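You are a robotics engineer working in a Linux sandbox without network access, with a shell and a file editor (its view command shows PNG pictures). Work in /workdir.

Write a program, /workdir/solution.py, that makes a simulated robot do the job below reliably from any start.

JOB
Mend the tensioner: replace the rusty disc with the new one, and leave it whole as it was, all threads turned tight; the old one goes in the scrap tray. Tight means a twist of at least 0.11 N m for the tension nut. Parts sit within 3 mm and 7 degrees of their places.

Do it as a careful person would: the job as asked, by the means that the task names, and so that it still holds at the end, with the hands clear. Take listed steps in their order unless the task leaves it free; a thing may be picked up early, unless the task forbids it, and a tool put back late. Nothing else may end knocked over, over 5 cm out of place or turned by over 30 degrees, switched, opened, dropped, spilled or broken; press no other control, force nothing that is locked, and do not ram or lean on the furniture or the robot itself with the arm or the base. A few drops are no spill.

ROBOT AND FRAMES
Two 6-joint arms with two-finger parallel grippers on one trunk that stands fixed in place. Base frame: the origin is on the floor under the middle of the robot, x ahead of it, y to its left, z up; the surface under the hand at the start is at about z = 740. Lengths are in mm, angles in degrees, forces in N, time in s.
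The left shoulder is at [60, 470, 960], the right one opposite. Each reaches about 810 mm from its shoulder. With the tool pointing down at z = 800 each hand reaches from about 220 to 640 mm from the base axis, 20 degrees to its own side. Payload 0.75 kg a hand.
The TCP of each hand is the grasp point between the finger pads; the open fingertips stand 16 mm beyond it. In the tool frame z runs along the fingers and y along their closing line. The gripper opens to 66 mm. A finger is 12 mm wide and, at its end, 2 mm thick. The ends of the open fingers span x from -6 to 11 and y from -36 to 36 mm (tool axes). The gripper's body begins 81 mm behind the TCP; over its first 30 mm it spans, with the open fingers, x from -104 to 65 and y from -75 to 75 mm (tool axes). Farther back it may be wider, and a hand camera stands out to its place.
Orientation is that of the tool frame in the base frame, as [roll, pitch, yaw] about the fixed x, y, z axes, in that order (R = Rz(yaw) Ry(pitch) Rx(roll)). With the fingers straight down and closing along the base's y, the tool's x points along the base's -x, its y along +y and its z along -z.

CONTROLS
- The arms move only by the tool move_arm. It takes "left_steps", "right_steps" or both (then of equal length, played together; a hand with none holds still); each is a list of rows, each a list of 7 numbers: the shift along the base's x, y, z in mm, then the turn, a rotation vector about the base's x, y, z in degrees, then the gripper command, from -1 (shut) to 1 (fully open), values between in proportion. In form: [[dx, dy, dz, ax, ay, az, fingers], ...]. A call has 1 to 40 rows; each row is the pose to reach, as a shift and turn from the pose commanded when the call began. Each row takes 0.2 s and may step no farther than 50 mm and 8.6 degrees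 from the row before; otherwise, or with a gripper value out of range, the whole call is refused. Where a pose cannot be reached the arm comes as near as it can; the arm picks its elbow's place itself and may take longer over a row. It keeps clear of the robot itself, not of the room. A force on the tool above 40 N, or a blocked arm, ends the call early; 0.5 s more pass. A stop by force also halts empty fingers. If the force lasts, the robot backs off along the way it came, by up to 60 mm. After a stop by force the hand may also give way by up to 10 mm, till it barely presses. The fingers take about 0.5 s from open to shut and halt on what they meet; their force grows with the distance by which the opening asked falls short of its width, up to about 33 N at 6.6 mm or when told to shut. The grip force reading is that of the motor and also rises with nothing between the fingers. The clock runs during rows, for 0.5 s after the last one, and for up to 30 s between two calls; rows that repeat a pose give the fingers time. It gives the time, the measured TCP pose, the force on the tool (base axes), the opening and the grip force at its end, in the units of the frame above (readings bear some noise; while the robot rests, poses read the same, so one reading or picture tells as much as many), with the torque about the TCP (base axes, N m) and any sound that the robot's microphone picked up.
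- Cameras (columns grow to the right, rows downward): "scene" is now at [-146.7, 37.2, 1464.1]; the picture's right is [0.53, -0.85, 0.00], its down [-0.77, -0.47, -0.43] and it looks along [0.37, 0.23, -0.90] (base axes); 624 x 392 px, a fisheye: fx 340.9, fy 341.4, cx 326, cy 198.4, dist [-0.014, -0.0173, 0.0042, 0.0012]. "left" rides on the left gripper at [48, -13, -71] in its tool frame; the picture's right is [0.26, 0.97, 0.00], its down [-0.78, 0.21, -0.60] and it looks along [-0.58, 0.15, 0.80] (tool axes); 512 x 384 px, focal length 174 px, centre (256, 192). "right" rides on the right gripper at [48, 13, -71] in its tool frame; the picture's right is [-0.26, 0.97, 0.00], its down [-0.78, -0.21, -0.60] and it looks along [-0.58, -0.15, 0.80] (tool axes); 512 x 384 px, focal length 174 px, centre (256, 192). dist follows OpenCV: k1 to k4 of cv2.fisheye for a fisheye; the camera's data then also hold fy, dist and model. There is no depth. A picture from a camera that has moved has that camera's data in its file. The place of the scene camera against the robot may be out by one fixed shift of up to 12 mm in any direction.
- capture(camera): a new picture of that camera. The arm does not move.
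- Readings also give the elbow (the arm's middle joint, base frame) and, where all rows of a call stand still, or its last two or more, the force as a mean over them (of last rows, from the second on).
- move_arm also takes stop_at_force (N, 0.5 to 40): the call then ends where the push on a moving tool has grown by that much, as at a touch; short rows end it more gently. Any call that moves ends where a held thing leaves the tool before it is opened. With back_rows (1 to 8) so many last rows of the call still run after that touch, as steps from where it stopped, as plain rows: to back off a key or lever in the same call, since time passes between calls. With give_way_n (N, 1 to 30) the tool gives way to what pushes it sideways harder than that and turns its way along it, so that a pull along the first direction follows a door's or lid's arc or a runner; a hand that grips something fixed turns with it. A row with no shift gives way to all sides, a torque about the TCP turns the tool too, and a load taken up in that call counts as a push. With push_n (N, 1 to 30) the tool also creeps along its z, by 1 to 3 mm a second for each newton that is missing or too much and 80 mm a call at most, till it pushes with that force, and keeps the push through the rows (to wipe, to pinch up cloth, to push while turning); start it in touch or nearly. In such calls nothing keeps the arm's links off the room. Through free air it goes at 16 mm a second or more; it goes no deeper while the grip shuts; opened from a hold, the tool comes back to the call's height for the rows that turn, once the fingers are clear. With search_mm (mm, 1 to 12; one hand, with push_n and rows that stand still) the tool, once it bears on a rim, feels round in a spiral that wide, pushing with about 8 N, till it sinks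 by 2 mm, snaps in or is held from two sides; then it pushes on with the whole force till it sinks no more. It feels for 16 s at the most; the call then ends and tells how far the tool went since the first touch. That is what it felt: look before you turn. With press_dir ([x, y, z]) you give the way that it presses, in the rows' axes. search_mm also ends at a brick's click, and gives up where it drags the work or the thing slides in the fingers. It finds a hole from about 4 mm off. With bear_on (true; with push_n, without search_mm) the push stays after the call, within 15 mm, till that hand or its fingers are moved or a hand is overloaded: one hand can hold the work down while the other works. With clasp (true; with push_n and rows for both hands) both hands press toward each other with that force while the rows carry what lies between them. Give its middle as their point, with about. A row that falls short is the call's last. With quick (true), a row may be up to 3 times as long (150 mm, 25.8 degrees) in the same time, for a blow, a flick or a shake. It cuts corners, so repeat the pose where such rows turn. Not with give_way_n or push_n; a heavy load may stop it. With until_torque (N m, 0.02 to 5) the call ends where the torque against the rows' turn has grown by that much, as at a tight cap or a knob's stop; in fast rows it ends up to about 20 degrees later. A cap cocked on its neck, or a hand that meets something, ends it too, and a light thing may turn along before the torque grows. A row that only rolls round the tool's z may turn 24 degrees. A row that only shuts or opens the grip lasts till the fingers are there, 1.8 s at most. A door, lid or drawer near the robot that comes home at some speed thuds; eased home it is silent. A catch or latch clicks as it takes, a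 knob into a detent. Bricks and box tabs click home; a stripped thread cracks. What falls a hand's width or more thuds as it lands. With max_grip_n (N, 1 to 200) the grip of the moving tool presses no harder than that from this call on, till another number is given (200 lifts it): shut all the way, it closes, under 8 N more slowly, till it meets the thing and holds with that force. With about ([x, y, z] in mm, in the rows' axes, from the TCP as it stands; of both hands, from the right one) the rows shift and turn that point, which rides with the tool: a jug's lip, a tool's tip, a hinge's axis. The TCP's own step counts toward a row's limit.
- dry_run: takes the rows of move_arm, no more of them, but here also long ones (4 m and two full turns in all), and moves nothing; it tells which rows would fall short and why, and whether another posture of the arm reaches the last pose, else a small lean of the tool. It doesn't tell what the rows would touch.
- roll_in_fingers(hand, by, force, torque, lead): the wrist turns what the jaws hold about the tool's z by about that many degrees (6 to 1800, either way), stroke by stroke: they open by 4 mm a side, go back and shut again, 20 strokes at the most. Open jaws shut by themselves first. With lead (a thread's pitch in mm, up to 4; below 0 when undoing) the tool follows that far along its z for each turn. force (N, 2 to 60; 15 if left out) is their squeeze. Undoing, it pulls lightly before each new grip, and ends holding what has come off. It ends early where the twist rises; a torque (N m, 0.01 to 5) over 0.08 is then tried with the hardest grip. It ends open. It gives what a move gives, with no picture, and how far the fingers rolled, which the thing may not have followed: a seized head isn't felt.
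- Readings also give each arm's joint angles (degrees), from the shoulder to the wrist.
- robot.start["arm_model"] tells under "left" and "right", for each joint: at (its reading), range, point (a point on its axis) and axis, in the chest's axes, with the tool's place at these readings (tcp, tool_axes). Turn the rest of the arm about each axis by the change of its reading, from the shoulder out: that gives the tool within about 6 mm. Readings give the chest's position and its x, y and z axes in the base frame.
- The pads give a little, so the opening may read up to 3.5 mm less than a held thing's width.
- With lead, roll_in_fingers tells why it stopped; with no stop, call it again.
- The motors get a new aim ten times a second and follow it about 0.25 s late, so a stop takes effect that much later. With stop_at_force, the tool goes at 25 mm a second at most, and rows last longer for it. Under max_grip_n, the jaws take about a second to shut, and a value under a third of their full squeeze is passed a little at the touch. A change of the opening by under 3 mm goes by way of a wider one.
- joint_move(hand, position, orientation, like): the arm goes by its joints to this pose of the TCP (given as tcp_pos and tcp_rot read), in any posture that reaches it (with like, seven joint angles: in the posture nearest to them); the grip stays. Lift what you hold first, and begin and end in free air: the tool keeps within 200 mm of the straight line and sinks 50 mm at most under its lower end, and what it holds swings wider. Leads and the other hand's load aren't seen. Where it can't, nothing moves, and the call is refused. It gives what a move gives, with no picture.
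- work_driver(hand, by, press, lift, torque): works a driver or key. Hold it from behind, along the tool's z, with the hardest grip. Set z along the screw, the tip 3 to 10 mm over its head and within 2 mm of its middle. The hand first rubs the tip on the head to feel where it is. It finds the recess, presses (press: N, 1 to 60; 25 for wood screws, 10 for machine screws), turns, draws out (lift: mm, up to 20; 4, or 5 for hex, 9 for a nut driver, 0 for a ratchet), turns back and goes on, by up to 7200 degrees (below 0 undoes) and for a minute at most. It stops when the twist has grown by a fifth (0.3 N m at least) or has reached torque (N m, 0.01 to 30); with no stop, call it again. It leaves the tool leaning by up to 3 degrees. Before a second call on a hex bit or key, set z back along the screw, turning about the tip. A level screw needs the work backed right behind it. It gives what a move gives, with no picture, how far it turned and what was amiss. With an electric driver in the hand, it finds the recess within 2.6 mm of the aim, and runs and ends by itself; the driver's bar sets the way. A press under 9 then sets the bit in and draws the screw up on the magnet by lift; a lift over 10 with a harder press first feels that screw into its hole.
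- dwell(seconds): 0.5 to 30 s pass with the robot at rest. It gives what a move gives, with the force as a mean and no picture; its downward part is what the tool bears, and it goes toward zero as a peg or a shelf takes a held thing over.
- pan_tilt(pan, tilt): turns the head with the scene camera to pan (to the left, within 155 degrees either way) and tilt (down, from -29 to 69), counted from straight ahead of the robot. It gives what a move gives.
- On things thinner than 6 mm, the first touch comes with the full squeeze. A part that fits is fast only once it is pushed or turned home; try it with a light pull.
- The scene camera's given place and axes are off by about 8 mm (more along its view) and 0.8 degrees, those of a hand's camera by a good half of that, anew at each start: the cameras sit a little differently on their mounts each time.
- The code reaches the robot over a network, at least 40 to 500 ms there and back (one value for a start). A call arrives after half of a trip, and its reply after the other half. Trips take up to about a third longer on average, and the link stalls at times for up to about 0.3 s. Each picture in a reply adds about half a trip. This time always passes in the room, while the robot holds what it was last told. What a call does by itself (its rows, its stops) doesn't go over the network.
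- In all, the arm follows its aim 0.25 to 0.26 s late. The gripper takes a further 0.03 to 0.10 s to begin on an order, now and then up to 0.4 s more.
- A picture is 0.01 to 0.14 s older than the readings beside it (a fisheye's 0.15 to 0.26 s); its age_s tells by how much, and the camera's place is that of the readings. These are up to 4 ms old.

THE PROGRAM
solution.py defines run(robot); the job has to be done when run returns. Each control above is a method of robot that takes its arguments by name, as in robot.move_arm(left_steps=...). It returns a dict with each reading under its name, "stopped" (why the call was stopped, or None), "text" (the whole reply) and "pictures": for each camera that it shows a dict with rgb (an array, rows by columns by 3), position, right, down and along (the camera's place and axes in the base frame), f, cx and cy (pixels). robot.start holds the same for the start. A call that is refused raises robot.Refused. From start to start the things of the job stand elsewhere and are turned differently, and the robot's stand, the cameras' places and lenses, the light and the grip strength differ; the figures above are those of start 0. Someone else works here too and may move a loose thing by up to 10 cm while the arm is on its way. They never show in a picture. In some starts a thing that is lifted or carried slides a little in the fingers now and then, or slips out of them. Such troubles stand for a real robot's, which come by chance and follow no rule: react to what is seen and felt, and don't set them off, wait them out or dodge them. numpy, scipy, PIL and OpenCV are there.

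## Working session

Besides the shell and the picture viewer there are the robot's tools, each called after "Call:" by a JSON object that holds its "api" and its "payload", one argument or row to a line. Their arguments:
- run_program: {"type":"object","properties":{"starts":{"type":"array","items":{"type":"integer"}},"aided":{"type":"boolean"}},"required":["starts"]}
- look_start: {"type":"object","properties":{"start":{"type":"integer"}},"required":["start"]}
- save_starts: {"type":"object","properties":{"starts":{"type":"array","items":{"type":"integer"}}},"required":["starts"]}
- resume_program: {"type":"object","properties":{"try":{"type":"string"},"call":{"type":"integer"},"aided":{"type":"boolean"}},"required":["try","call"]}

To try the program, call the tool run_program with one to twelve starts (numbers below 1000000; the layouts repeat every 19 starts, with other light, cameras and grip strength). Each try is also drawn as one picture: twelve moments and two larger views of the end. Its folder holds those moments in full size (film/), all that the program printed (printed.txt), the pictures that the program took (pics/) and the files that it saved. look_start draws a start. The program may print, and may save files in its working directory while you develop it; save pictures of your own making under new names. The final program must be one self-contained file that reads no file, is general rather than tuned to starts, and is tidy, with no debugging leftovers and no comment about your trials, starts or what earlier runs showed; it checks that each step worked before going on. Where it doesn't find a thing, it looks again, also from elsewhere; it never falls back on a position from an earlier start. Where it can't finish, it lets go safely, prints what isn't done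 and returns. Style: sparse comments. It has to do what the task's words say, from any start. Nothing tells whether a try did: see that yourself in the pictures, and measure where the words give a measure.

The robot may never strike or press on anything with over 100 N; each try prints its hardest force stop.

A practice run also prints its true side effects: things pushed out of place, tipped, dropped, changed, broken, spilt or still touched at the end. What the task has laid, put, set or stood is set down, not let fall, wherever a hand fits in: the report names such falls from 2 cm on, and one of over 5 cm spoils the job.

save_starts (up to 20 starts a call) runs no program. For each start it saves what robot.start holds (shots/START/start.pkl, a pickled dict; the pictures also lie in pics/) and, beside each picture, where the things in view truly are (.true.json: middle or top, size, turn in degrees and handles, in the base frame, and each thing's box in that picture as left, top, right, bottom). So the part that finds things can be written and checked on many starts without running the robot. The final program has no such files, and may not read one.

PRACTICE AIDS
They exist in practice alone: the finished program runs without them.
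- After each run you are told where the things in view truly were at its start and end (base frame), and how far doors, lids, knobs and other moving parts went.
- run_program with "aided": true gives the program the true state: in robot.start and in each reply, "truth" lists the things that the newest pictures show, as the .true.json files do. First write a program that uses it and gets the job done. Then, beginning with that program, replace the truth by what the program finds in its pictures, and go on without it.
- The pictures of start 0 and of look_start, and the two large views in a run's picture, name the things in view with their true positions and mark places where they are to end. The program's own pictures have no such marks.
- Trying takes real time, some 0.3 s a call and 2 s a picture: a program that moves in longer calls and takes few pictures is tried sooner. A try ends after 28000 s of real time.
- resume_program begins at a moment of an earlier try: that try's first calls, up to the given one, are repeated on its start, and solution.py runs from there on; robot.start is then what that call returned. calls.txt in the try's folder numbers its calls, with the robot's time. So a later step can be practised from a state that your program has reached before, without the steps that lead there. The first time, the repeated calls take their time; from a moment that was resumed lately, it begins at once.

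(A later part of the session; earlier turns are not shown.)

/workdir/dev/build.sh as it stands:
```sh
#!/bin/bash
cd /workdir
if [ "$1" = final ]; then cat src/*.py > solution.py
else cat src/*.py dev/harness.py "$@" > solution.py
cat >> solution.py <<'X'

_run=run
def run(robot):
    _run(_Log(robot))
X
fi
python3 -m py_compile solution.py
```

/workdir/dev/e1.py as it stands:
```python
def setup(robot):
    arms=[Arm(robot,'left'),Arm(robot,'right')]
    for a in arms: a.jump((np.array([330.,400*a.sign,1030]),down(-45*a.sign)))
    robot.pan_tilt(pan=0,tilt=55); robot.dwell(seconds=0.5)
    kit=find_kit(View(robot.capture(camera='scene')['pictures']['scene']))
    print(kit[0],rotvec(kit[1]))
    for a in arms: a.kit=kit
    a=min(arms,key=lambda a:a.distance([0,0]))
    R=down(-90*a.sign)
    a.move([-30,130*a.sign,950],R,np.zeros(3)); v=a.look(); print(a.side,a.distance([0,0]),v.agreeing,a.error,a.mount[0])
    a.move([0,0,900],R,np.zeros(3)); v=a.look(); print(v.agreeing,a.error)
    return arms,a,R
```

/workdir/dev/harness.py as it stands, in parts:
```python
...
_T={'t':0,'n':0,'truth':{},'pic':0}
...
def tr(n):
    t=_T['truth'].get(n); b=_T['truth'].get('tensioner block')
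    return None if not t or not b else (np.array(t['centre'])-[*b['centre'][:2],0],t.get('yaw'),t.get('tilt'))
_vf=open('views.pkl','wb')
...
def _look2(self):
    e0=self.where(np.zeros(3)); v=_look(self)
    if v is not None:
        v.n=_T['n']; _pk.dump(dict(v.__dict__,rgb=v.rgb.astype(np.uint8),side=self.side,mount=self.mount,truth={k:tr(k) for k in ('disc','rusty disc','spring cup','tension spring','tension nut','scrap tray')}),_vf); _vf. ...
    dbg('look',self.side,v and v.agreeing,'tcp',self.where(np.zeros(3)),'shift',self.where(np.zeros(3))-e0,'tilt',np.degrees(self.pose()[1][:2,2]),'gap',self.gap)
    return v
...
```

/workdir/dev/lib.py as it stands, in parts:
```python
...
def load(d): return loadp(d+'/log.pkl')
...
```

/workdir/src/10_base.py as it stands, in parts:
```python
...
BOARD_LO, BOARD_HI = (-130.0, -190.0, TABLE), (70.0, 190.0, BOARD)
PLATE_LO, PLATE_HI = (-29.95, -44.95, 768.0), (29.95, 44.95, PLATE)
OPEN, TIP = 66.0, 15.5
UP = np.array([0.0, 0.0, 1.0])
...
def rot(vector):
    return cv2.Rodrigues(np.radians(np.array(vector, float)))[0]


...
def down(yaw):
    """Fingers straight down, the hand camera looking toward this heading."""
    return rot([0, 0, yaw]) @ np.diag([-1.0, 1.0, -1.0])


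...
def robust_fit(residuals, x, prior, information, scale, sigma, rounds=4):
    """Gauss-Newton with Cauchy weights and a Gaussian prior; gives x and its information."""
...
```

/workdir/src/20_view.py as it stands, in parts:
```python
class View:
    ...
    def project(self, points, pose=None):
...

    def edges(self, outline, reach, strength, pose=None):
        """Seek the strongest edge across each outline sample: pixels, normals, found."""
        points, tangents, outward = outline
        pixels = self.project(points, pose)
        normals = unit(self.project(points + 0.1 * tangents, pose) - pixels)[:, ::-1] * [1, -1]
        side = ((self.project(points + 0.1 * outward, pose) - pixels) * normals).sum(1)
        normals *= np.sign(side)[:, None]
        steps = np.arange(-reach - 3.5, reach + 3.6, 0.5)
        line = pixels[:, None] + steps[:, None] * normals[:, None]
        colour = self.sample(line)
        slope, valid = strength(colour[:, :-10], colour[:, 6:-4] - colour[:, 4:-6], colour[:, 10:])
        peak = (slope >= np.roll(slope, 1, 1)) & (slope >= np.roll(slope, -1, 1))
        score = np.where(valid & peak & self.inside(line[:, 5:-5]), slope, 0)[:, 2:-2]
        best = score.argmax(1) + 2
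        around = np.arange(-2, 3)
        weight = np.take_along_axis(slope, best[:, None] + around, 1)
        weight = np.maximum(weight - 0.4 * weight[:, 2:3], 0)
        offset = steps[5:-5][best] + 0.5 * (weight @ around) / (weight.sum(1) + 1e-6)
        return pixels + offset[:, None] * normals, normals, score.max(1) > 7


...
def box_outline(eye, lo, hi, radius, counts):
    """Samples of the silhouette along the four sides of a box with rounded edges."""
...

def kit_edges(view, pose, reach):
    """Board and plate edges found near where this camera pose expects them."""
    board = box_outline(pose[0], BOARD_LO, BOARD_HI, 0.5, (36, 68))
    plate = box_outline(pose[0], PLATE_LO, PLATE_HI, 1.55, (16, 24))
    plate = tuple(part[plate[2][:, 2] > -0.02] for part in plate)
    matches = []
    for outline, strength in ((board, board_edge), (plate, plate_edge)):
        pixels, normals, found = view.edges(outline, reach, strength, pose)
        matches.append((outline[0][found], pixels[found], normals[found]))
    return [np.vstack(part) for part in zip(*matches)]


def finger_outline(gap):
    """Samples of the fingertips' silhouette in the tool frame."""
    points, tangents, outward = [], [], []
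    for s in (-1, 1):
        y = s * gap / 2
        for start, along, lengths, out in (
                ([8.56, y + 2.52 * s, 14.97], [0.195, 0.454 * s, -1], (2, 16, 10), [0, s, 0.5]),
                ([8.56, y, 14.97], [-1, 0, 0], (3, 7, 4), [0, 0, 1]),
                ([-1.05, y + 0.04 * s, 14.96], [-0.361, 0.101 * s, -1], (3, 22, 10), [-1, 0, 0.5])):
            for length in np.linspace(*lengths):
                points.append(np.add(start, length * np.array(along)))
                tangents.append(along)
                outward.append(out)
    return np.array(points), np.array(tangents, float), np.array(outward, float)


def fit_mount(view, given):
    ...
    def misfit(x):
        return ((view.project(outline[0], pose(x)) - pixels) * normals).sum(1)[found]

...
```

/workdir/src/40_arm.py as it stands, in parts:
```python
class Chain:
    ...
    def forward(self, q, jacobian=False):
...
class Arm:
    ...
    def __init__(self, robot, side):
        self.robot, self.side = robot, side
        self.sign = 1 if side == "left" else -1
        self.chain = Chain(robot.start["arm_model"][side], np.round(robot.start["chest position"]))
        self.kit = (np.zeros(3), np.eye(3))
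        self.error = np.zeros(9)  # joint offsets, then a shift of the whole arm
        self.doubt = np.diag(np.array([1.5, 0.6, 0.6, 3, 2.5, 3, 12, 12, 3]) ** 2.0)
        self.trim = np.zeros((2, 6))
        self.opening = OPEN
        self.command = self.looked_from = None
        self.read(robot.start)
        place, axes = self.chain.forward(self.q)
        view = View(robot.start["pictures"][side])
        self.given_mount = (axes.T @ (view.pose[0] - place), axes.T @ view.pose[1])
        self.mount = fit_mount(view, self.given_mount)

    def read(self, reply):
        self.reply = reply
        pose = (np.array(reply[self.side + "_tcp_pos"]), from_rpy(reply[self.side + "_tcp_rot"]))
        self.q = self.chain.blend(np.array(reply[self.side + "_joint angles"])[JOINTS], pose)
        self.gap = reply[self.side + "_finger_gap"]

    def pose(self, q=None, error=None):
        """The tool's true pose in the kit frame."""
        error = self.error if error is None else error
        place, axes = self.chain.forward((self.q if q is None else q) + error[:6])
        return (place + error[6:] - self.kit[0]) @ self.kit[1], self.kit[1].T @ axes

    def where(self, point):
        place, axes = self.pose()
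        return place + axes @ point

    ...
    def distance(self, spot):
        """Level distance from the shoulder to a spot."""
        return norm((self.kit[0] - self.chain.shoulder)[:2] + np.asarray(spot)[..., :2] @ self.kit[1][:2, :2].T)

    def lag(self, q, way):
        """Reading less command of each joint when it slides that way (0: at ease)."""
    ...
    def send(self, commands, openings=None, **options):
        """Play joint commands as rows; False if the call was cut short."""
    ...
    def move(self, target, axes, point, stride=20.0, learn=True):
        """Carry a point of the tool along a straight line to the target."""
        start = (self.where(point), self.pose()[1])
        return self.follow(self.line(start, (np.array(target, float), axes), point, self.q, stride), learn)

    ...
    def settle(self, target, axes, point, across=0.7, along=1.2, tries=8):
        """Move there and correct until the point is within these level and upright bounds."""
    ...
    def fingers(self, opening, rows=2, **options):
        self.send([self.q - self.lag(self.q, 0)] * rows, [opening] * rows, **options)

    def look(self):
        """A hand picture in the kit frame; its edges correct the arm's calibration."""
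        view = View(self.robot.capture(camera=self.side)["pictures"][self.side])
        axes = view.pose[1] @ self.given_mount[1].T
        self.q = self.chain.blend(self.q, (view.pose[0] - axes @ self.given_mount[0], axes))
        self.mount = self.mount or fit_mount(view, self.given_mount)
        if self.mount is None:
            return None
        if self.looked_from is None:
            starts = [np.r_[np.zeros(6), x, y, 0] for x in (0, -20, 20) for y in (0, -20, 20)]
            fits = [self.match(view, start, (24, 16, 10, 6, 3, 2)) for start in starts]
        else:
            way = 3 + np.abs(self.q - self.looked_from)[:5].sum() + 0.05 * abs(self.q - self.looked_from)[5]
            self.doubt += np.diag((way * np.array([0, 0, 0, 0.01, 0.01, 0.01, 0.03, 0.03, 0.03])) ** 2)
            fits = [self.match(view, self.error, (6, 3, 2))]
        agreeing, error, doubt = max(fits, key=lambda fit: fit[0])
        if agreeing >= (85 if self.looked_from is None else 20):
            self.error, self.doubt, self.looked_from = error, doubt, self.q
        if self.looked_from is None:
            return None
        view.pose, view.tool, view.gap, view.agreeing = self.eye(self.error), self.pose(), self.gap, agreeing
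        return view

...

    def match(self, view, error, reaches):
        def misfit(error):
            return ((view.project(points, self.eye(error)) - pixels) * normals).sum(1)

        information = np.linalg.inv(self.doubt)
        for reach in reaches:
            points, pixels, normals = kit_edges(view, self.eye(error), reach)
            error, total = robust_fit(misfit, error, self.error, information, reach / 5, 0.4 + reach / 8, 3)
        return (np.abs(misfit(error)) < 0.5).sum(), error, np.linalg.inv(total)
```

View /workdir/pics/a.png

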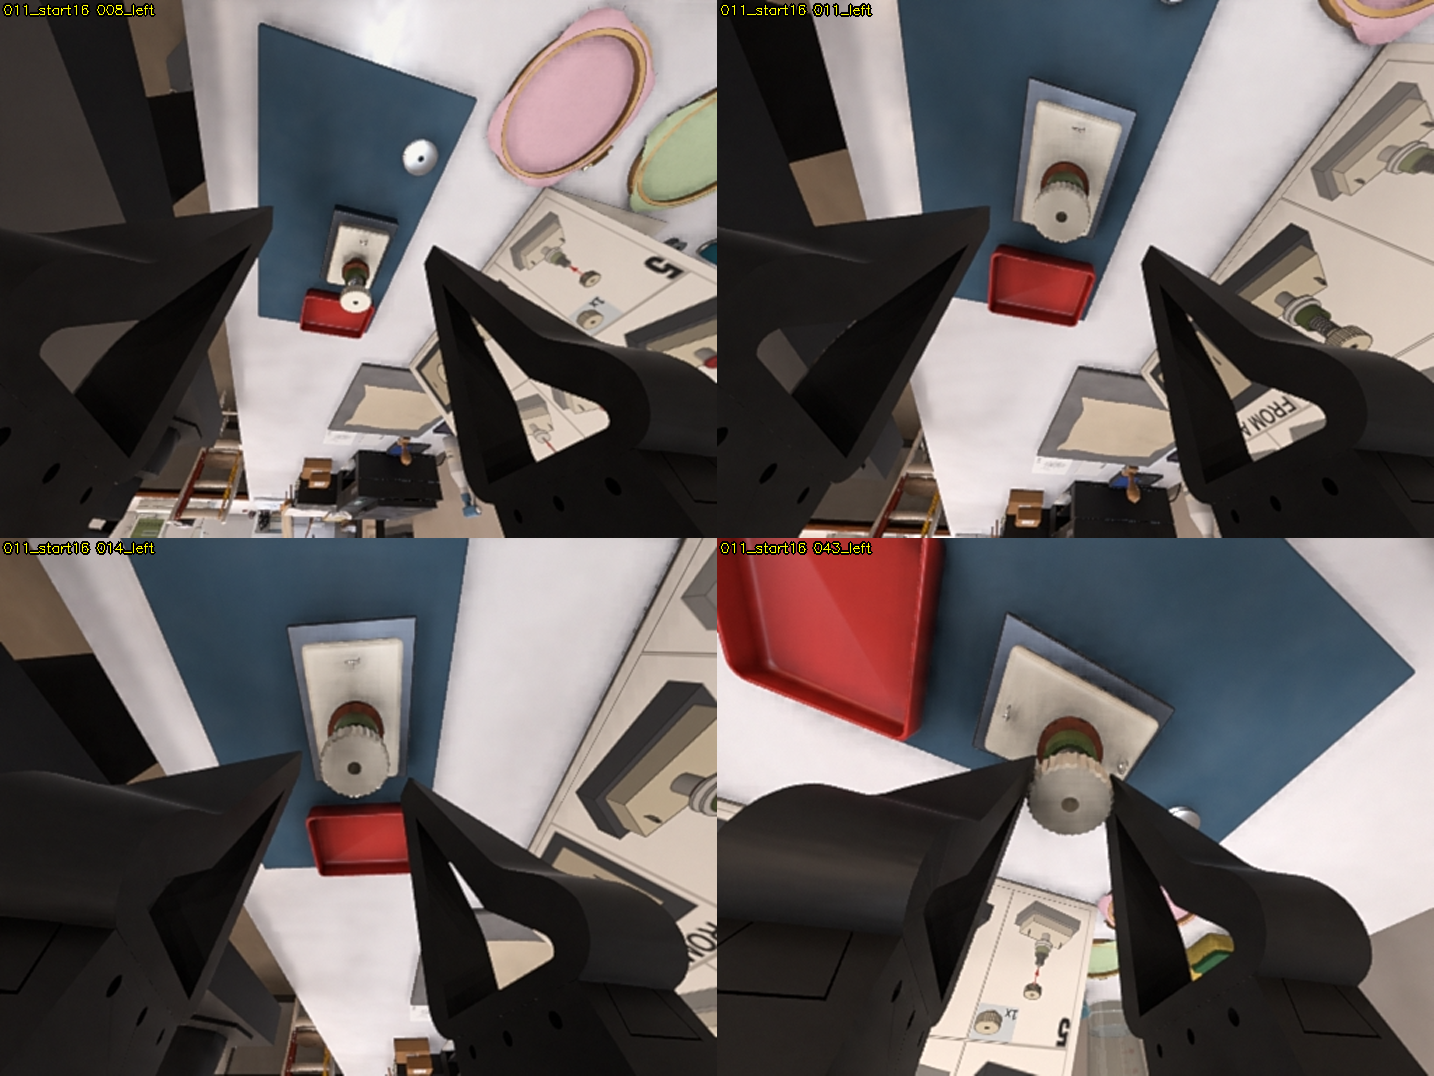

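```bash
cd /workdir && python3 - <<'E'
import re
p='src/20_view.py'; s=open(p).read()
old=s[s.index('def kit_edges'):s.index('def finger_outline')]
new='''def seen_from(pose, spot):
    """A pose as seen from a thing that stands at spot = (x, y, yaw)."""
    axes = rot([0, 0, spot[2]])
    return (pose[0] - [spot[0], spot[1], 0]) @ axes, axes.T @ pose[1]


def box_edges(view, pose, reach, box, strength):
    """Points of a box's outline with the edge pixels found for them and their normals."""
    outline = box_outline(pose[0], *box)
    if strength is plate_edge:
        outline = tuple(part[outline[2][:, 2] > -0.02] for part in outline)
    pixels, normals, found = view.edges(outline, reach, strength, pose)
    return outline[0][found], pixels[found], normals[found]


'''
s=s.replace(old,new)
s=s.replace('''    def edges(self, outline''','''    def misfit(self, points, pixels, normals, pose=None):
        return ((self.project(points, pose) - pixels) * normals).sum(1)

    def edges(self, outline''')
s=s.replace("return ((view.project(outline[0], pose(x)) - pixels) * normals).sum(1)[found]","return view.misfit(outline[0], pixels, normals, pose(x))[found]")
open(p,'w').write(s)
p='src/10_base.py'; s=open(p).read()
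s=s.replace("OPEN, TIP =","BOARD_BOX, PLATE_BOX = (BOARD_LO, BOARD_HI, 0.5, (36, 68)), (PLATE_LO, PLATE_HI, 1.55, (16, 24))\nOPEN, TIP =")
open(p,'w').write(s)
p='src/40_arm.py'; s=open(p).read()
s=s.replace("""np.zeros(9)  # joint offsets, then a shift of the whole arm""","""np.zeros(12)  # joint offsets, a shift of the whole arm, the block's x, y and yaw""")
s=s.replace("[1.5, 0.6, 0.6, 3, 2.5, 3, 12, 12, 3]","[1.5, 0.6, 0.6, 3, 2.5, 3, 12, 12, 3, 1, 1, 1]")
s=s.replace("error[6:]","error[6:9]")
s=s.replace("np.r_[np.zeros(6), x, y, 0]","np.r_[np.zeros(6), x, y, 0, self.error[9:]]")
s=s.replace("""            self.doubt += np.diag((way * np.array([0, 0, 0, 0.01, 0.01, 0.01, 0.03, 0.03, 0.03])) ** 2)
""","""            self.doubt += np.diag(np.repeat([0, 0.01 * way, 0.03 * way, 0.7], 3) ** 2)
""")
old=s[s.index('    def match('):]
new='''    def match(self, view, error, reaches):
        def misfit(error):
            eye = self.eye(error)
            return np.r_[view.misfit(*board, eye), view.misfit(*plate, seen_from(eye, error[9:]))]

        information = np.linalg.inv(self.doubt)
        for reach in reaches:
            board = box_edges(view, self.eye(error), reach, BOARD_BOX, board_edge)
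            plate = box_edges(view, seen_from(self.eye(error), error[9:]), reach, PLATE_BOX, plate_edge)
            error, total = robust_fit(misfit, error, self.error, information, reach / 5, 0.4 + reach / 8, 3)
        return (np.abs(misfit(error)) < 0.5).sum(), error, np.linalg.inv(total)

    def post(self, height):
        return np.r_[self.error[9:11], height]


'''
s=s.replace(old,new)
open(p,'w').write(s)
p='dev/harness.py'; s=open(p).read()
s=s.replace("b=_T['truth'].get('tensioner block')","b=_T['truth'].get('service board')").replace("np.array(t['centre'])-[*b['centre'][:2],0]","np.array(t['centre'])-[b['centre'][0]+30,b['centre'][1],0]")
s=s.replace("'tension nut','scrap tray')","'tension nut','scrap tray','tensioner block')").replace("'gap',self.gap)","'gap',self.gap,'block',self.error[9:],tr('tensioner block'))").replace("mount=self.mount,","mount=self.mount,block=self.error[9:].copy(),")
open(p,'w').write(s)
import pickle
st=pickle.load(open('shots/0/start.pkl','rb')); print(st['arm_model']['left']['range'])
E
cat > dev/e4.py <<'E'
def roll(a,by,step=20,**k):
    n=int(np.ceil(abs(by)/step)); q0=a.q.copy(); way=np.r_[np.zeros(5),np.sign(by)]
    return a.send([q0+np.r_[np.zeros(5),by*s]-a.lag(q0,way) for s in np.arange(1,n+1)/n],**k)
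def run(robot):
    arms,a,R=setup(robot)
    H=-48*a.sign; T=np.array([0,0,TIP]); h=a.side; z=834.
    mode=int(round(a.kit[0][0]/50))
    a.move([0,0,865],down(H),T); a.fingers(44); a.look()
    a.settle(a.post(858.),down(H),T)
    a.settle(a.post(z),down(H),T,0.6,2.0)
    def rep(tag): print(tag,'q6 %.2f'%a.q[5],'gap',a.gap,a.reply[h+'_gripper_force'],a.reply[h+'_moment'],tr('tension nut')[1],tr('tensioner block')[:2],a.reply['stopped'])
    a.fingers(0,6,max_grip_n=8); rep('shut')
    roll(a,40); rep('undo')
    roll(a,-25); rep('back')
    q0=a.q.copy(); base=q0-a.lag(q0,0)
    for k in range(1,16):
        a.send([base-np.r_[np.zeros(5),2*k]]*4); rep('cw8 cmd %.2f'%(base[5]-2*k))
    for F in (16,200):
        a.fingers(44); a.fingers(0,6,max_grip_n=F)
        q0=a.q.copy(); base=q0-a.lag(q0,0)
        for k in range(1,12):
            a.send([base-np.r_[np.zeros(5),2*k]]*4); rep('cw%d cmd %.2f'%(F,base[5]-2*k))
    a.fingers(44); a.look()
    a.move([0,0,870],down(H),T,5); a.look()
E
dev/build.sh dev/e1.py dev/e4.py
```

```text
[[-175.0, 175.0], [-104.0, 70.0], [0.0, 0.0], [2.0, 178.0], [-175.0, 175.0], [-105.0, 126.0], [-175.0, 175.0]]
```

Call:
{"api": "run_program", "payload": {
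  "starts": [16],
  "aided": true
}}

```text
start 16: the program ran to its end; ended at 96 s after 69 calls; force stops 0; side effects: none; picture: runs/012_start16/film.png
truly, at the start (base frame, mm): disc middle [426.0, 169.0, 753.0], turned -64.0 degrees; spring cup middle [390.0, 40.0, 814.0], turned -90.0 degrees; tension spring middle [390.0, 40.0, 826.0], turned -90.0 degrees; tension nut middle [390.0, 40.0, 843.0], turned -90.0 degrees; rusty disc middle [390.0, 40.0, 803.0], turned -90.0 degrees; scrap top [390.0, -95.0, 752.0], turned -90.0 degrees; scrap tray middle [390.0, -95.0, 759.0], turned -90.0 degrees; tensioner block middle [390.0, 40.0, 795.0], turned -90.0 degrees; service board middle [360.0, 40.0, 744.0], turned -90.0 degrees; tensioner leaflet middle [680.0, -35.0, 873.0], turned -90.0 degrees
truly, at the end (base frame, mm): disc middle [426.0, 169.0, 753.0], turned -64.0 degrees; spring cup middle [391.0, 42.0, 814.0], turned -96.0 degrees; tension nut middle [391.0, 42.0, 843.0], turned -129.0 degrees; rusty disc middle [391.0, 42.0, 803.0], turned -96.0 degrees; scrap top [390.0, -95.0, 752.0], turned -90.0 degrees; tensioner block middle [391.0, 42.0, 795.0], turned -96.0 degrees; service board middle [360.0, 40.0, 744.0], turned -90.0 degrees; scrap tray middle [390.0, -95.0, 759.0], turned -90.0 degrees; embroidery hoop middle [554.0, 239.0, 744.0], turned -20.0 degrees; tensioner leaflet middle [680.0, -35.0, 873.0], turned -90.0 degrees; embroidery hoop middle [723.0, 253.0, 744.0], turned 40.0 degrees; lint roller middle [510.0, 460.0, 766.0], turned -85.0 degrees; linen square middle [643.0, -473.0, 753.0], its own corners [[509.0, -340.0, 753.0], [517.0, -597.0, 759.0], [760.0, -598.0, 753.0], [754.0, -342.0, 759.0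]], 100% lying open; wool pressing mat middle [640.0, -470.0, 746.0], turned -90.0 degrees; sponge middle [600.0, 410.0, 756.0]
array([  0.,   0., 795.]), -90.0) None
cw8 cmd -9.55 q6 -9.12 gap 30.9 5.4 [0.02, -0.03, 0.11] -94.0 (array([  0.,   0., 795.]), -90.0) None
cw16 cmd -11.07 q6 -10.59 gap 30.9 15.3 [-0.34, -0.29, 0.09] -96.0 (array([  0.,   0., 795.]), -90.0) None
cw16 cmd -13.07 q6 -12.58 gap 30.9 15.1 [-0.34, -0.27, 0.12] -97.0 (array([  0.,   0., 795.]), -90.0) None
cw16 cmd -15.07 q6 -14.20 gap 30.9 15.4 [0.17, 0.37, 0.2] -99.0 (array([  0.,   0., 795.]), -90.0) None
cw16 cmd -17.07 q6 -16.39 gap 30.9 15.3 [0.34, -0.01, 0.15] -101.0 (array([  0.,   0., 795.]), -90.0) None
cw16 cmd -19.07 q6 -18.22 gap 30.9 15.2 [-0.25, -0.37, 0.13] -103.0 (array([  0.,   0., 795.]), -90.0) None
cw16 cmd -21.07 q6 -20.07 gap 30.9 14.9 [0.17, 0.12, 0.19] -104.0 (array([  0.,   0., 795.]), -90.0) None
cw16 cmd -23.07 q6 -21.89 gap 30.9 15.6 [0.11, 0.31, 0.24] -106.0 (array([  0.,   0., 795.]), -90.0) None
cw16 cmd -25.07 q6 -24.50 gap 30.9 14.7 [0.26, 0.19, 0.19] -108.0 (array([  0.,   0., 795.]), -90.0) None
cw16 cmd -27.07 q6 -25.87 gap 30.9 15.1 [0.18, 0.33, 0.31] -109.0 (array([  0.,   0., 795.]), -90.0) None
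cw16 cmd -29.07 q6 -28.00 gap 30.9 14.6 [-0.33, -0.26, 0.22] -111.0 (array([  0.,   0., 795.]), -90.0) None
cw16 cmd -31.07 q6 -30.20 gap 30.8 14.9 [-0.21, -0.24, 0.22] -112.0 (array([  0.,   0., 795.]), -90.0) None
cw200 cmd -32.44 q6 -31.30 gap 30.2 33.2 [0.03, -0.17, 0.28] -113.0 (array([  0.,   0., 795.]), -90.0) None
cw200 cmd -34.44 q6 -33.40 gap 30.2 32.5 [-0.34, -0.43, 0.26] -115.0 (array([  0.,   0., 795.]), -91.0) None
cw200 cmd -36.44 q6 -35.31 gap 30.2 33.2 [0.37, -0.08, 0.31] -116.0 (array([  0.,   0., 795.]), -91.0) None
cw200 cmd -38.44 q6 -37.10 gap 30.2 32.8 [-0.29, -0.2, 0.32] -118.0 (array([  0.,   0., 795.]), -91.0) None
cw200 cmd -40.44 q6 -39.50 gap 30.3 33.1 [-0.41, -0.49, 0.29] -120.0 (array([  0.,   1., 795.]), -93.0) None
cw200 cmd -42.44 q6 -41.41 gap 30.3 33.1 [0.28, -0.02, 0.33] -122.0 (array([  1.,   1., 795.]), -93.0) None
cw200 cmd -44.44 q6 -43.00 gap 30.3 33.1 [0.17, -0.05, 0.32] -124.0 (array([  1.,   1., 795.]), -93.0) None
cw200 cmd -46.44 q6 -45.03 gap 30.3 32.6 [0.3, -0.06, 0.36] -125.0 (array([  1.,   1., 795.]), -94.0) None
cw200 cmd -48.44 q6 -47.32 gap 30.3 32.9 [0.41, 0.57, 0.37] -127.0 (array([  1.,   2., 795.]), -94.0) None
cw200 cmd -50.44 q6 -48.83 gap 30.3 32.3 [0.27, -0.11, 0.37] -128.0 (array([  1.,   2., 795.]), -95.0) None
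cw200 cmd -52.44 q6 -51.31 gap 30.3 32.4 [0.4, 0.48, 0.32] -129.0 (array([  1.,   2., 795.]), -96.0) None
```

```bash
cd /workdir && cut -c1-120 runs/012_start16/printed.txt | head -22; grep -E '!|look' runs/012_start16/dbg.txt | cut -c1-200 | head -20
```

```text
[391.84  42.89   0.  ] [0.   0.   1.01]
left 540.8712312472298 184 [  0.21  -0.32  -0.16   1.29  -2.57   0.37 -10.04   6.15   0.25  -0.01  -1.06   0.06] [ 51.72
134 [ -0.52  -0.32  -0.16   1.42  -2.32  -0.44 -10.42   3.57  -0.15  -0.45  -0.9    0.01]
shut q6 5.61 gap 31.1 6.8 [-0.25, -0.31, 0.0] -90.0 (array([  0.,   0., 795.]), -90.0) None
undo q6 44.80 gap 31.2 7.2 [-0.21, -0.32, -0.03] -51.0 (array([  0.,   0., 795.]), -90.0) None
back q6 20.49 gap 31.1 6.9 [0.27, 0.32, 0.13] -75.0 (array([  0.,   0., 795.]), -90.0) None
cw8 cmd 18.45 q6 18.59 gap 31.1 6.8 [-0.23, -0.26, 0.06] -77.0 (array([  0.,   0., 795.]), -90.0) None
cw8 cmd 16.45 q6 16.89 gap 31.1 6.5 [-0.28, -0.31, 0.05] -79.0 (array([  0.,   0., 795.]), -90.0) None
cw8 cmd 14.45 q6 14.70 gap 31.1 7.0 [-0.27, -0.33, 0.04] -81.0 (array([  0.,   0., 795.]), -90.0) None
cw8 cmd 12.45 q6 12.90 gap 31.1 6.6 [-0.27, -0.28, 0.06] -82.0 (array([  0.,   0., 795.]), -90.0) None
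cw8 cmd 10.45 q6 10.60 gap 31.1 6.7 [-0.24, -0.34, 0.06] -82.0 (array([  0.,   0., 795.]), -90.0) None
cw8 cmd 8.45 q6 8.70 gap 31.1 6.2 [-0.23, -0.33, 0.0] -82.0 (array([  0.,   0., 795.]), -90.0) None
cw8 cmd 6.45 q6 7.01 gap 31.0 6.1 [0.01, -0.07, 0.05] -83.0 (array([  0.,   0., 795.]), -90.0) None
cw8 cmd 4.45 q6 4.87 gap 31.0 5.6 [-0.29, -0.26, 0.07] -84.0 (array([  0.,   0., 795.]), -90.0) None
cw8 cmd 2.45 q6 3.07 gap 31.0 5.7 [-0.27, -0.28, 0.06] -85.0 (array([  0.,   0., 795.]), -90.0) None
cw8 cmd 0.45 q6 0.88 gap 31.0 6.4 [-0.28, -0.28, 0.07] -86.0 (array([  0.,   0., 795.]), -90.0) None
cw8 cmd -1.55 q6 -1.09 gap 31.0 5.5 [-0.29, -0.32, 0.05] -88.0 (array([  0.,   0., 795.]), -90.0) None
cw8 cmd -3.55 q6 -3.22 gap 30.9 5.4 [-0.23, -0.31, 0.07] -89.0 (array([  0.,   0., 795.]), -90.0) None
cw8 cmd -5.55 q6 -4.92 gap 30.9 5.7 [0.01, -0.13, 0.04] -91.0 (array([  0.,   0., 795.]), -90.0) None
cw8 cmd -7.55 q6 -7.02 gap 30.9 5.5 [0.02, -0.05, 0.06] -92.0 (array([  0.,   0., 795.]), -90.0) None
cw8 cmd -9.55 q6 -9.12 gap 30.9 5.4 [0.02, -0.03, 0.11] -94.0 (array([  0.,   0., 795.]), -90.0) None
cw16 cmd -11.07 q6 -10.59 gap 30.9 15.3 [-0.34, -0.29, 0.09] -96.0 (array([  0.,   0., 795.]), -90.0) None
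[7 10s] look left 184 tcp [-36.63 127.21 955.67] shift [-7.22 -5.    3.78] tilt [ 1.54 -3.27] gap 66.0 block [-0.01 -1.06  0.06] (array([  0.,   0., 795.]), -90.0, 0)
[9 13s] look left 134 tcp [  5.41   4.2  903.96] shift [ 4.38  2.17 -0.22] tilt [-0.05 -0.11] gap 66.0 block [-0.45 -0.9   0.01] (array([  0.,   0., 795.]), -90.0, 0)
[12 17s] look left 133 tcp [ -0.06  -1.48 876.17] shift [ 1.12 -0.45 -0.73] tilt [-0.74  0.4 ] gap 44.2 block [-0.11 -0.66  0.19] (array([  0.,   0., 795.]), -90.0, 0)
[67 92s] look left 73 tcp [  0.07  -1.18 851.25] shift [ 0.4   0.19 -0.03] tilt [0.28 0.34] gap 44.2 block [ 0.86 -0.63 -2.84] (array([  1.,   2., 795.]), -96.0, 0)
[69 96s] look left 137 tcp [  1.21  -1.15 888.42] shift [-0.37 -0.37  0.22] tilt [ 0.07 -0.46] gap 44.2 block [ 1.27  1.27 -4.78] (array([  1.,   2., 795.]), -96.0, 0)
```

```bash
cd /workdir
python3 - <<'E'
p='/workdir/src/40_arm.py'; s=open(p).read()
s=s.replace("0.03 * way, 0.7], 3)","0.03 * way, 1.5], 3)").replace("self.match(view, self.error, (6, 3, 2))","self.match(view, self.error, (10, 6, 3, 2))")
s=s.replace('''    def look(self):''','''    def roll(self, by, opening, stride=23.0, **options):
        """Set the fingers, then turn the last joint alone; positive is anticlockwise from above."""
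        count = int(np.ceil(abs(by) / stride))
        spin = np.eye(6)[5] * np.sign(self.chain.forward(self.q, True)[1][5, 5])
        rest = self.q - self.lag(self.q, 0)
        commands = [rest] * (3 if opening != self.opening else 0)
        commands += [rest + spin * by * (i + 1) / count for i in range(count)]
        before = self.q
        self.send(commands, [opening] * len(commands), **options)
        return (self.q - before) @ spin

    def look(self):''')
open(p,'w').write(s)
E
cat > dev/e5.py <<'E'
def hand(h,lean): return down(h)@rot([0,-lean,0])
def run(robot):
    arms,a,R=setup(robot)
    d=a.kit[1].T@(a.kit[0]-a.chain.shoulder); H=np.degrees(np.arctan2(d[1],d[0]))
    dist=a.distance(-a.error[6:8])
    lean=max(0,np.degrees((dist-582)/210)); print('dist',dist,'lean',lean,hand(0,10)[:,2])
    T=np.array([0,0,TIP-7]); h=a.side; z=843.; S=240 if lean==0 else 180
    def R0(o): return hand(H,lean)@rot([0,0,-o])
    a.move([0,0,875],R0(0),T); a.roll(-S/2,44); a.look()
    a.settle(a.post(866.),R0(-S/2),T)
    tot=0
    for i in range(20):
        a.settle(a.post(z+tot/360),R0(-S/2),T,0.8,1.5); p0=a.where(T)
        tot+=a.roll(S,0,max_grip_n=8); p1=a.where(T); g=a.gap
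        a.move(p1+6*UP,a.pose()[1],T,2,False); p2=a.where(T); a.look()
        print(i,round(tot),g,p0,p1,p2,tr('tension nut'),tr('tension spring')[0],tr('tensioner block')[:2],a.error[9:])
        if p2[2]-p1[2]>3.5: break
        a.roll(-S,44)
    a.fingers(0,max_grip_n=200)
    spots=[(-90,a.sign*y) for y in (120,60,0,-60)]
    lean=max(0,np.degrees((dist-576)/215)); R=hand(H,lean)
    def park(name,P,spot,w):
        a.move(a.post(852),a.pose()[1],P,4); a.look(); print(name,'lifted',a.gap,tr(name),a.where(P))
        a.move(a.post(856),R,P); a.look()
        a.move([*spot,856],R,P); a.look()
        a.move([*spot,765],R,P); a.look(); print(name,'low',a.gap,tr(name),a.where(P))
        a.move([*spot,746],R,P,2,False); a.look(); print(name,'down',a.gap,tr(name),a.where(P))
        a.fingers(w+12); a.look()
        a.move([*spot,785],R,P,8); a.look(); print(name,'left',tr(name))
        a.move([*spot,860],R,P)
    p,A=a.pose(); park('tension nut',T+A.T@(-8*UP),spots[0],32)
    for (name,w,z,c),spot in zip((('tension spring',17,817,4.5),('spring cup',26,808,2),('rusty disc',34,798,1.5)),spots[1:]):
        P=np.array([3,0,TIP+c]); a.fingers(w+12)
        a.move(a.post(850),R,P); a.look()
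        a.settle(a.post(z),R,P,0.7,0.8); a.look(); a.fingers(0,3); a.look()
        p,A=a.pose(); P=A.T@(a.post(z)-p); print(name,'gripped',a.gap,P)
        park(name,P,spot,w)
    a.fingers(66); a.move(a.post(850),R,P); a.look(); a.move(a.post(830),R,P); a.look()
    a.move([-60,30*a.sign,900],R,P); a.look()
E
dev/build.sh dev/e1.py dev/e5.py
```

```text
(no output)
```

Call:
{"api": "run_program", "payload": {
  "starts": [16,9],
  "aided": true
}}

```text
start 16: the program ran to its end; ended at 256 s after 177 calls; force stops 2, the hardest at 53 N; side effects: tn base was pushed out of place; picture: runs/013_start16/film.png
truly, at the start (base frame, mm): disc middle [426.0, 169.0, 753.0], turned -64.0 degrees; spring cup middle [390.0, 40.0, 814.0], turned -90.0 degrees; tension spring middle [390.0, 40.0, 826.0], turned -90.0 degrees; tension nut middle [390.0, 40.0, 843.0], turned -90.0 degrees; rusty disc middle [390.0, 40.0, 803.0], turned -90.0 degrees; scrap top [390.0, -95.0, 752.0], turned -90.0 degrees; scrap tray middle [390.0, -95.0, 759.0], turned -90.0 degrees; tensioner block middle [390.0, 40.0, 795.0], turned -90.0 degrees; service board middle [360.0, 40.0, 744.0], turned -90.0 degrees; tensioner leaflet middle [680.0, -35.0, 873.0], turned -90.0 degrees
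truly, at the end (base frame, mm): disc middle [426.0, 169.0, 753.0], turned -64.0 degrees; spring cup middle [296.0, 161.0, 814.0], turned 166.0 degrees; tension spring middle [296.0, 161.0, 826.0], turned 166.0 degrees; tension nut middle [296.0, 161.0, 848.0], turned -132.0 degrees; rusty disc middle [296.0, 161.0, 803.0], turned 166.0 degrees; scrap top [390.0, -95.0, 752.0], turned -90.0 degrees; service board middle [360.0, 40.0, 744.0], turned -90.0 degrees; tensioner block middle [296.0, 161.0, 795.0], turned 171.0 degrees; scrap tray middle [390.0, -95.0, 759.0], turned -90.0 degrees; embroidery hoop middle [554.0, 239.0, 744.0], turned -20.0 degrees; tensioner leaflet middle [680.0, -35.0, 873.0], turned -90.0 degrees; linen square middle [643.0, -473.0, 753.0], its own corners [[509.0, -340.0, 753.0], [517.0, -597.0, 759.0], [760.0, -598.0, 753.0], [754.0, -342.0, 759.0]], 100% lying open; wool pressing mat middle [640.0, -470.0, 746.0], turned -90.0 degrees; lint roller middle [510.0, 460.0, 766.0], turned -85.0 degrees
.17]
2 718 31.0 [ -0.11  -1.21 843.92] [ -0.94  -2.32 845.97] [ -1.14  -2.15 849.23] (array([  0.,   0., 845.]), -103.0, 0) [  0.   0. 826.] (array([  0.,   0., 795.]), -90.0) [-0.39 -1.17  0.12]
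3 957 31.1 [ -0.26  -1.19 844.95] [ -0.89  -2.03 846.57] [ -1.15  -1.61 849.63] (array([  0.,   0., 846.]), 131.0, 0) [  0.   0. 826.] (array([  0.,   0., 795.]), -90.0) [-0.4  -1.15  0.15]
4 1197 31.0 [ -0.3   -1.3  845.21] [ -0.29  -1.49 845.69] [ -0.34  -1.16 847.6 ] (array([  0.,   0., 846.]), 9.0, 0) [  0.   0. 826.] (array([  0.,   0., 795.]), -90.0) [-0.28 -1.13  0.19]
5 1436 31.2 [ -0.79  -0.97 847.75] [  0.21  -0.74 849.62] [ -0.11  -0.44 852.5 ] (array([  0.,   0., 847.]), -126.0, 0) [  0.   0. 826.] (array([  0.,   0., 795.]), -90.0) [-0.12 -1.11  0.38]
6 1675 31.4 [ -0.32  -1.27 848.09] [ -0.23  -1.36 849.57] [ -0.07  -1.06 852.13] (array([  0.,   0., 847.]), 107.0, 0) [  0.   0. 826.] (array([  0.,   0., 795.]), -90.0) [-0.04 -1.09  0.39]
7 1915 31.1 [ -0.65  -1.07 848.01] [ -0.33  -1.75 849.88] [ -0.31  -1.56 855.68] (array([  0.,   0., 848.]), -21.0, 0) [  0.   0. 826.] (array([  0.,   0., 795.]), -90.0) [-0.06 -1.09  0.42]
tension nut lifted 30.9 (array([ -1.,   2., 849.]), -21.0, 1) [ -1.29   0.08 848.6 ]
tension nut low 24.8 (array([-95., 121., 848.]), -132.0, 0) [-90.27 115.12 813.32]
tension nut down 24.2 (array([-94., 121., 848.]), -132.0, 0) [-88.12 112.88 809.02]
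tension nut left (array([-94., 121., 848.]), -132.0, 0)
tension spring gripped 0.2 [ 1.96  0.32 18.58]
tension spring lifted 0.2 (array([-94., 121., 826.]), 166.0, 0) [ -1.44  -0.62 856.23]
tension spring low 0.2 (array([-94., 121., 826.]), 166.0, 0) [-90.28  61.57 764.97]
tension spring down 0.2 (array([-94., 121., 826.]), 166.0, 0) [-90.97  60.66 745.89]
tension spring left (array([-94., 121., 826.]), 166.0, 0)
spring cup gripped 0.0 [ 3.12 -0.71 18.52]
spring cup lifted 0.0 (array([-94., 121., 814.]), 166.0, 0) [ -1.53   0.49 853.78]
spring cup low 0.0 (array([-94., 121., 814.]), 166.0, 0) [-90.59   0.45 762.94]
spring cup down 0.0 (array([-94., 121., 814.]), 166.0, 0) [-89.97   0.86 745.83]
spring cup left (array([-94., 121., 814.]), 166.0, 0)
rusty disc gripped 0.1 [ 3.63 -0.89 17.51]
rusty disc lifted 0.1 (array([-94., 121., 803.]), 166.0, 0) [ -1.32   0.45 853.58]
rusty disc low 0.1 (array([-94., 121., 803.]), 166.0, 0) [-90.32 -60.32 763.75]
rusty disc down 0.1 (array([-94., 121., 803.]), 166.0, 0) [-90.4  -58.53 746.89]
rusty disc left (array([-94., 121., 803.]), 166.0, 0)

start 9: the program ran to its end; ended at 192 s after 140 calls; force stops 4, the hardest at 40 N; side effects: tn base was pushed out of place; picture: runs/013_start9/film.png
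truly, at the start (base frame, mm): disc middle [345.0, 97.0, 753.0], turned 2.0 degrees; spring cup middle [440.0, -10.0, 814.0], turned -90.0 degrees; tension nut middle [440.0, -10.0, 843.0], turned -90.0 degrees; rusty disc middle [440.0, -10.0, 803.0], turned -90.0 degrees; scrap top [440.0, -145.0, 752.0], turned -90.0 degrees; tensioner block middle [440.0, -10.0, 795.0], turned -90.0 degrees; service board middle [410.0, -10.0, 744.0], turned -90.0 degrees; scrap tray middle [440.0, -145.0, 759.0], turned -90.0 degrees; embroidery hoop middle [604.0, 189.0, 744.0], turned -20.0 degrees; lint roller middle [560.0, 410.0, 766.0], turned -85.0 degrees
truly, at the end (base frame, mm): disc middle [345.0, 97.0, 753.0], turned 2.0 degrees; spring cup middle [406.0, -62.0, 814.0], turned -98.0 degrees; tension nut middle [406.0, -62.0, 844.0], turned 5.0 degrees; rusty disc middle [406.0, -62.0, 803.0], turned -98.0 degrees; scrap top [439.0, -184.0, 752.0], turned -82.0 degrees; tensioner block middle [406.0, -62.0, 795.0], turned -98.0 degrees; service board middle [410.0, -10.0, 744.0], turned -90.0 degrees; scrap tray middle [439.0, -184.0, 759.0], turned -82.0 degrees; lint roller middle [560.0, 410.0, 766.0], turned -85.0 degrees; tensioner leaflet middle [730.0, -85.0, 873.0], turned -90.0 degrees; embroidery hoop middle [604.0, 189.0, 744.0], turned -20.0 degrees; sponge middle [650.0, 360.0, 756.0]
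[438.  -9.   0.] [ 0.  0. -0.]
right 596.158535961702 207 [ 0.21 -0.29 -0.16 -0.09  0.95 -0.68 -0.56 -0.    1.03  0.44  0.8  -0.17] [ 46.86  11.14 -77.89]
149 [-0.07 -0.29 -0.14  0.21  1.06 -0.91 -0.41  1.31  0.66  0.07  0.42  0.11]
dist 595.4096440488578 lean 3.658647660820344 [ 0.17  0.   -0.98]
0 179 31.0 [ -0.15  -1.15 843.49] [  1.04   0.39 844.91] [  0.53   0.28 848.18] (array([  0.,   0., 843.]), 82.0, 0) [  0.   0. 826.] (array([  0.,   0., 795.]), -90.0) [ 0.15 -0.56 -0.24]
1 359 31.0 [  0.36  -0.12 843.45] [  0.69  -2.5  842.45] [  0.21  -2.42 845.43] (array([  0.,   0., 844.]), -96.0, 0) [  0.   0. 826.] (array([  0.,   0., 795.]), -90.0) [ 0.44 -1.   -0.29]
2 538 31.2 [  0.55  -1.29 843.38] [  0.8   -3.05 842.1 ] [  0.76  -3.09 846.51] (array([  0.,   0., 844.]), 84.0, 0) [  0.   0. 826.] (array([  0.,   0., 795.]), -90.0) [ 0.54 -1.07 -0.15]
tension nut lifted 30.3 (array([ -2.,  -1., 844.]), 84.0, 0) [ -1.59  -2.44 838.64]
tension nut low 12.6 (array([-40., -51., 845.]), 9.0, 0) [-44.76 -71.04 831.07]
tension nut down 0.0 (array([-39., -51., 844.]), 9.0, 0) [ -86.25 -114.04  749.51]
tension nut left (array([-39., -51., 844.]), 9.0, 0)
tension spring gripped 0.1 [ 2.99  1.05 19.47]
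tension spring lifted 0.1 (array([-39., -50., 826.]), -100.0, 0) [ -3.85   3.98 853.65]
tension spring low 0.1 (array([-39., -50., 826.]), -100.0, 0) [-90.41 -59.54 765.72]
tension spring down 0.1 (array([-39., -50., 826.]), -100.0, 0) [-89.71 -58.43 751.37]
tension spring left (array([-35., -52., 826.]), -98.0, 0)
spring cup gripped 0.1 [ 3.9   0.05 18.64]
spring cup lifted 0.1 (array([-35., -52., 814.]), -98.0, 0) [ -3.86   3.09 856.82]
spring cup low 0.1 (array([-35., -52., 814.]), -98.0, 0) [-90.    -0.3  764.12]
spring cup down 0.1 (array([-34., -52., 814.]), -98.0, 0) [-86.55   4.06 762.29]
spring cup left (array([-34., -52., 814.]), -98.0, 0)
rusty disc gripped 0.0 [ 4.74  0.56 16.27]
rusty disc lifted 0.0 (array([-34., -52., 803.]), -98.0, 0) [ -3.82  -2.08 850.53]
rusty disc low 0.0 (array([-34., -52., 803.]), -98.0, 0) [-89.48  60.19 763.69]
rusty disc down 0.0 (array([-34., -52., 803.]), -98.0, 0) [-88.39  62.96 750.57]
rusty disc left (array([-34., -52., 803.]), -98.0, 0)
```

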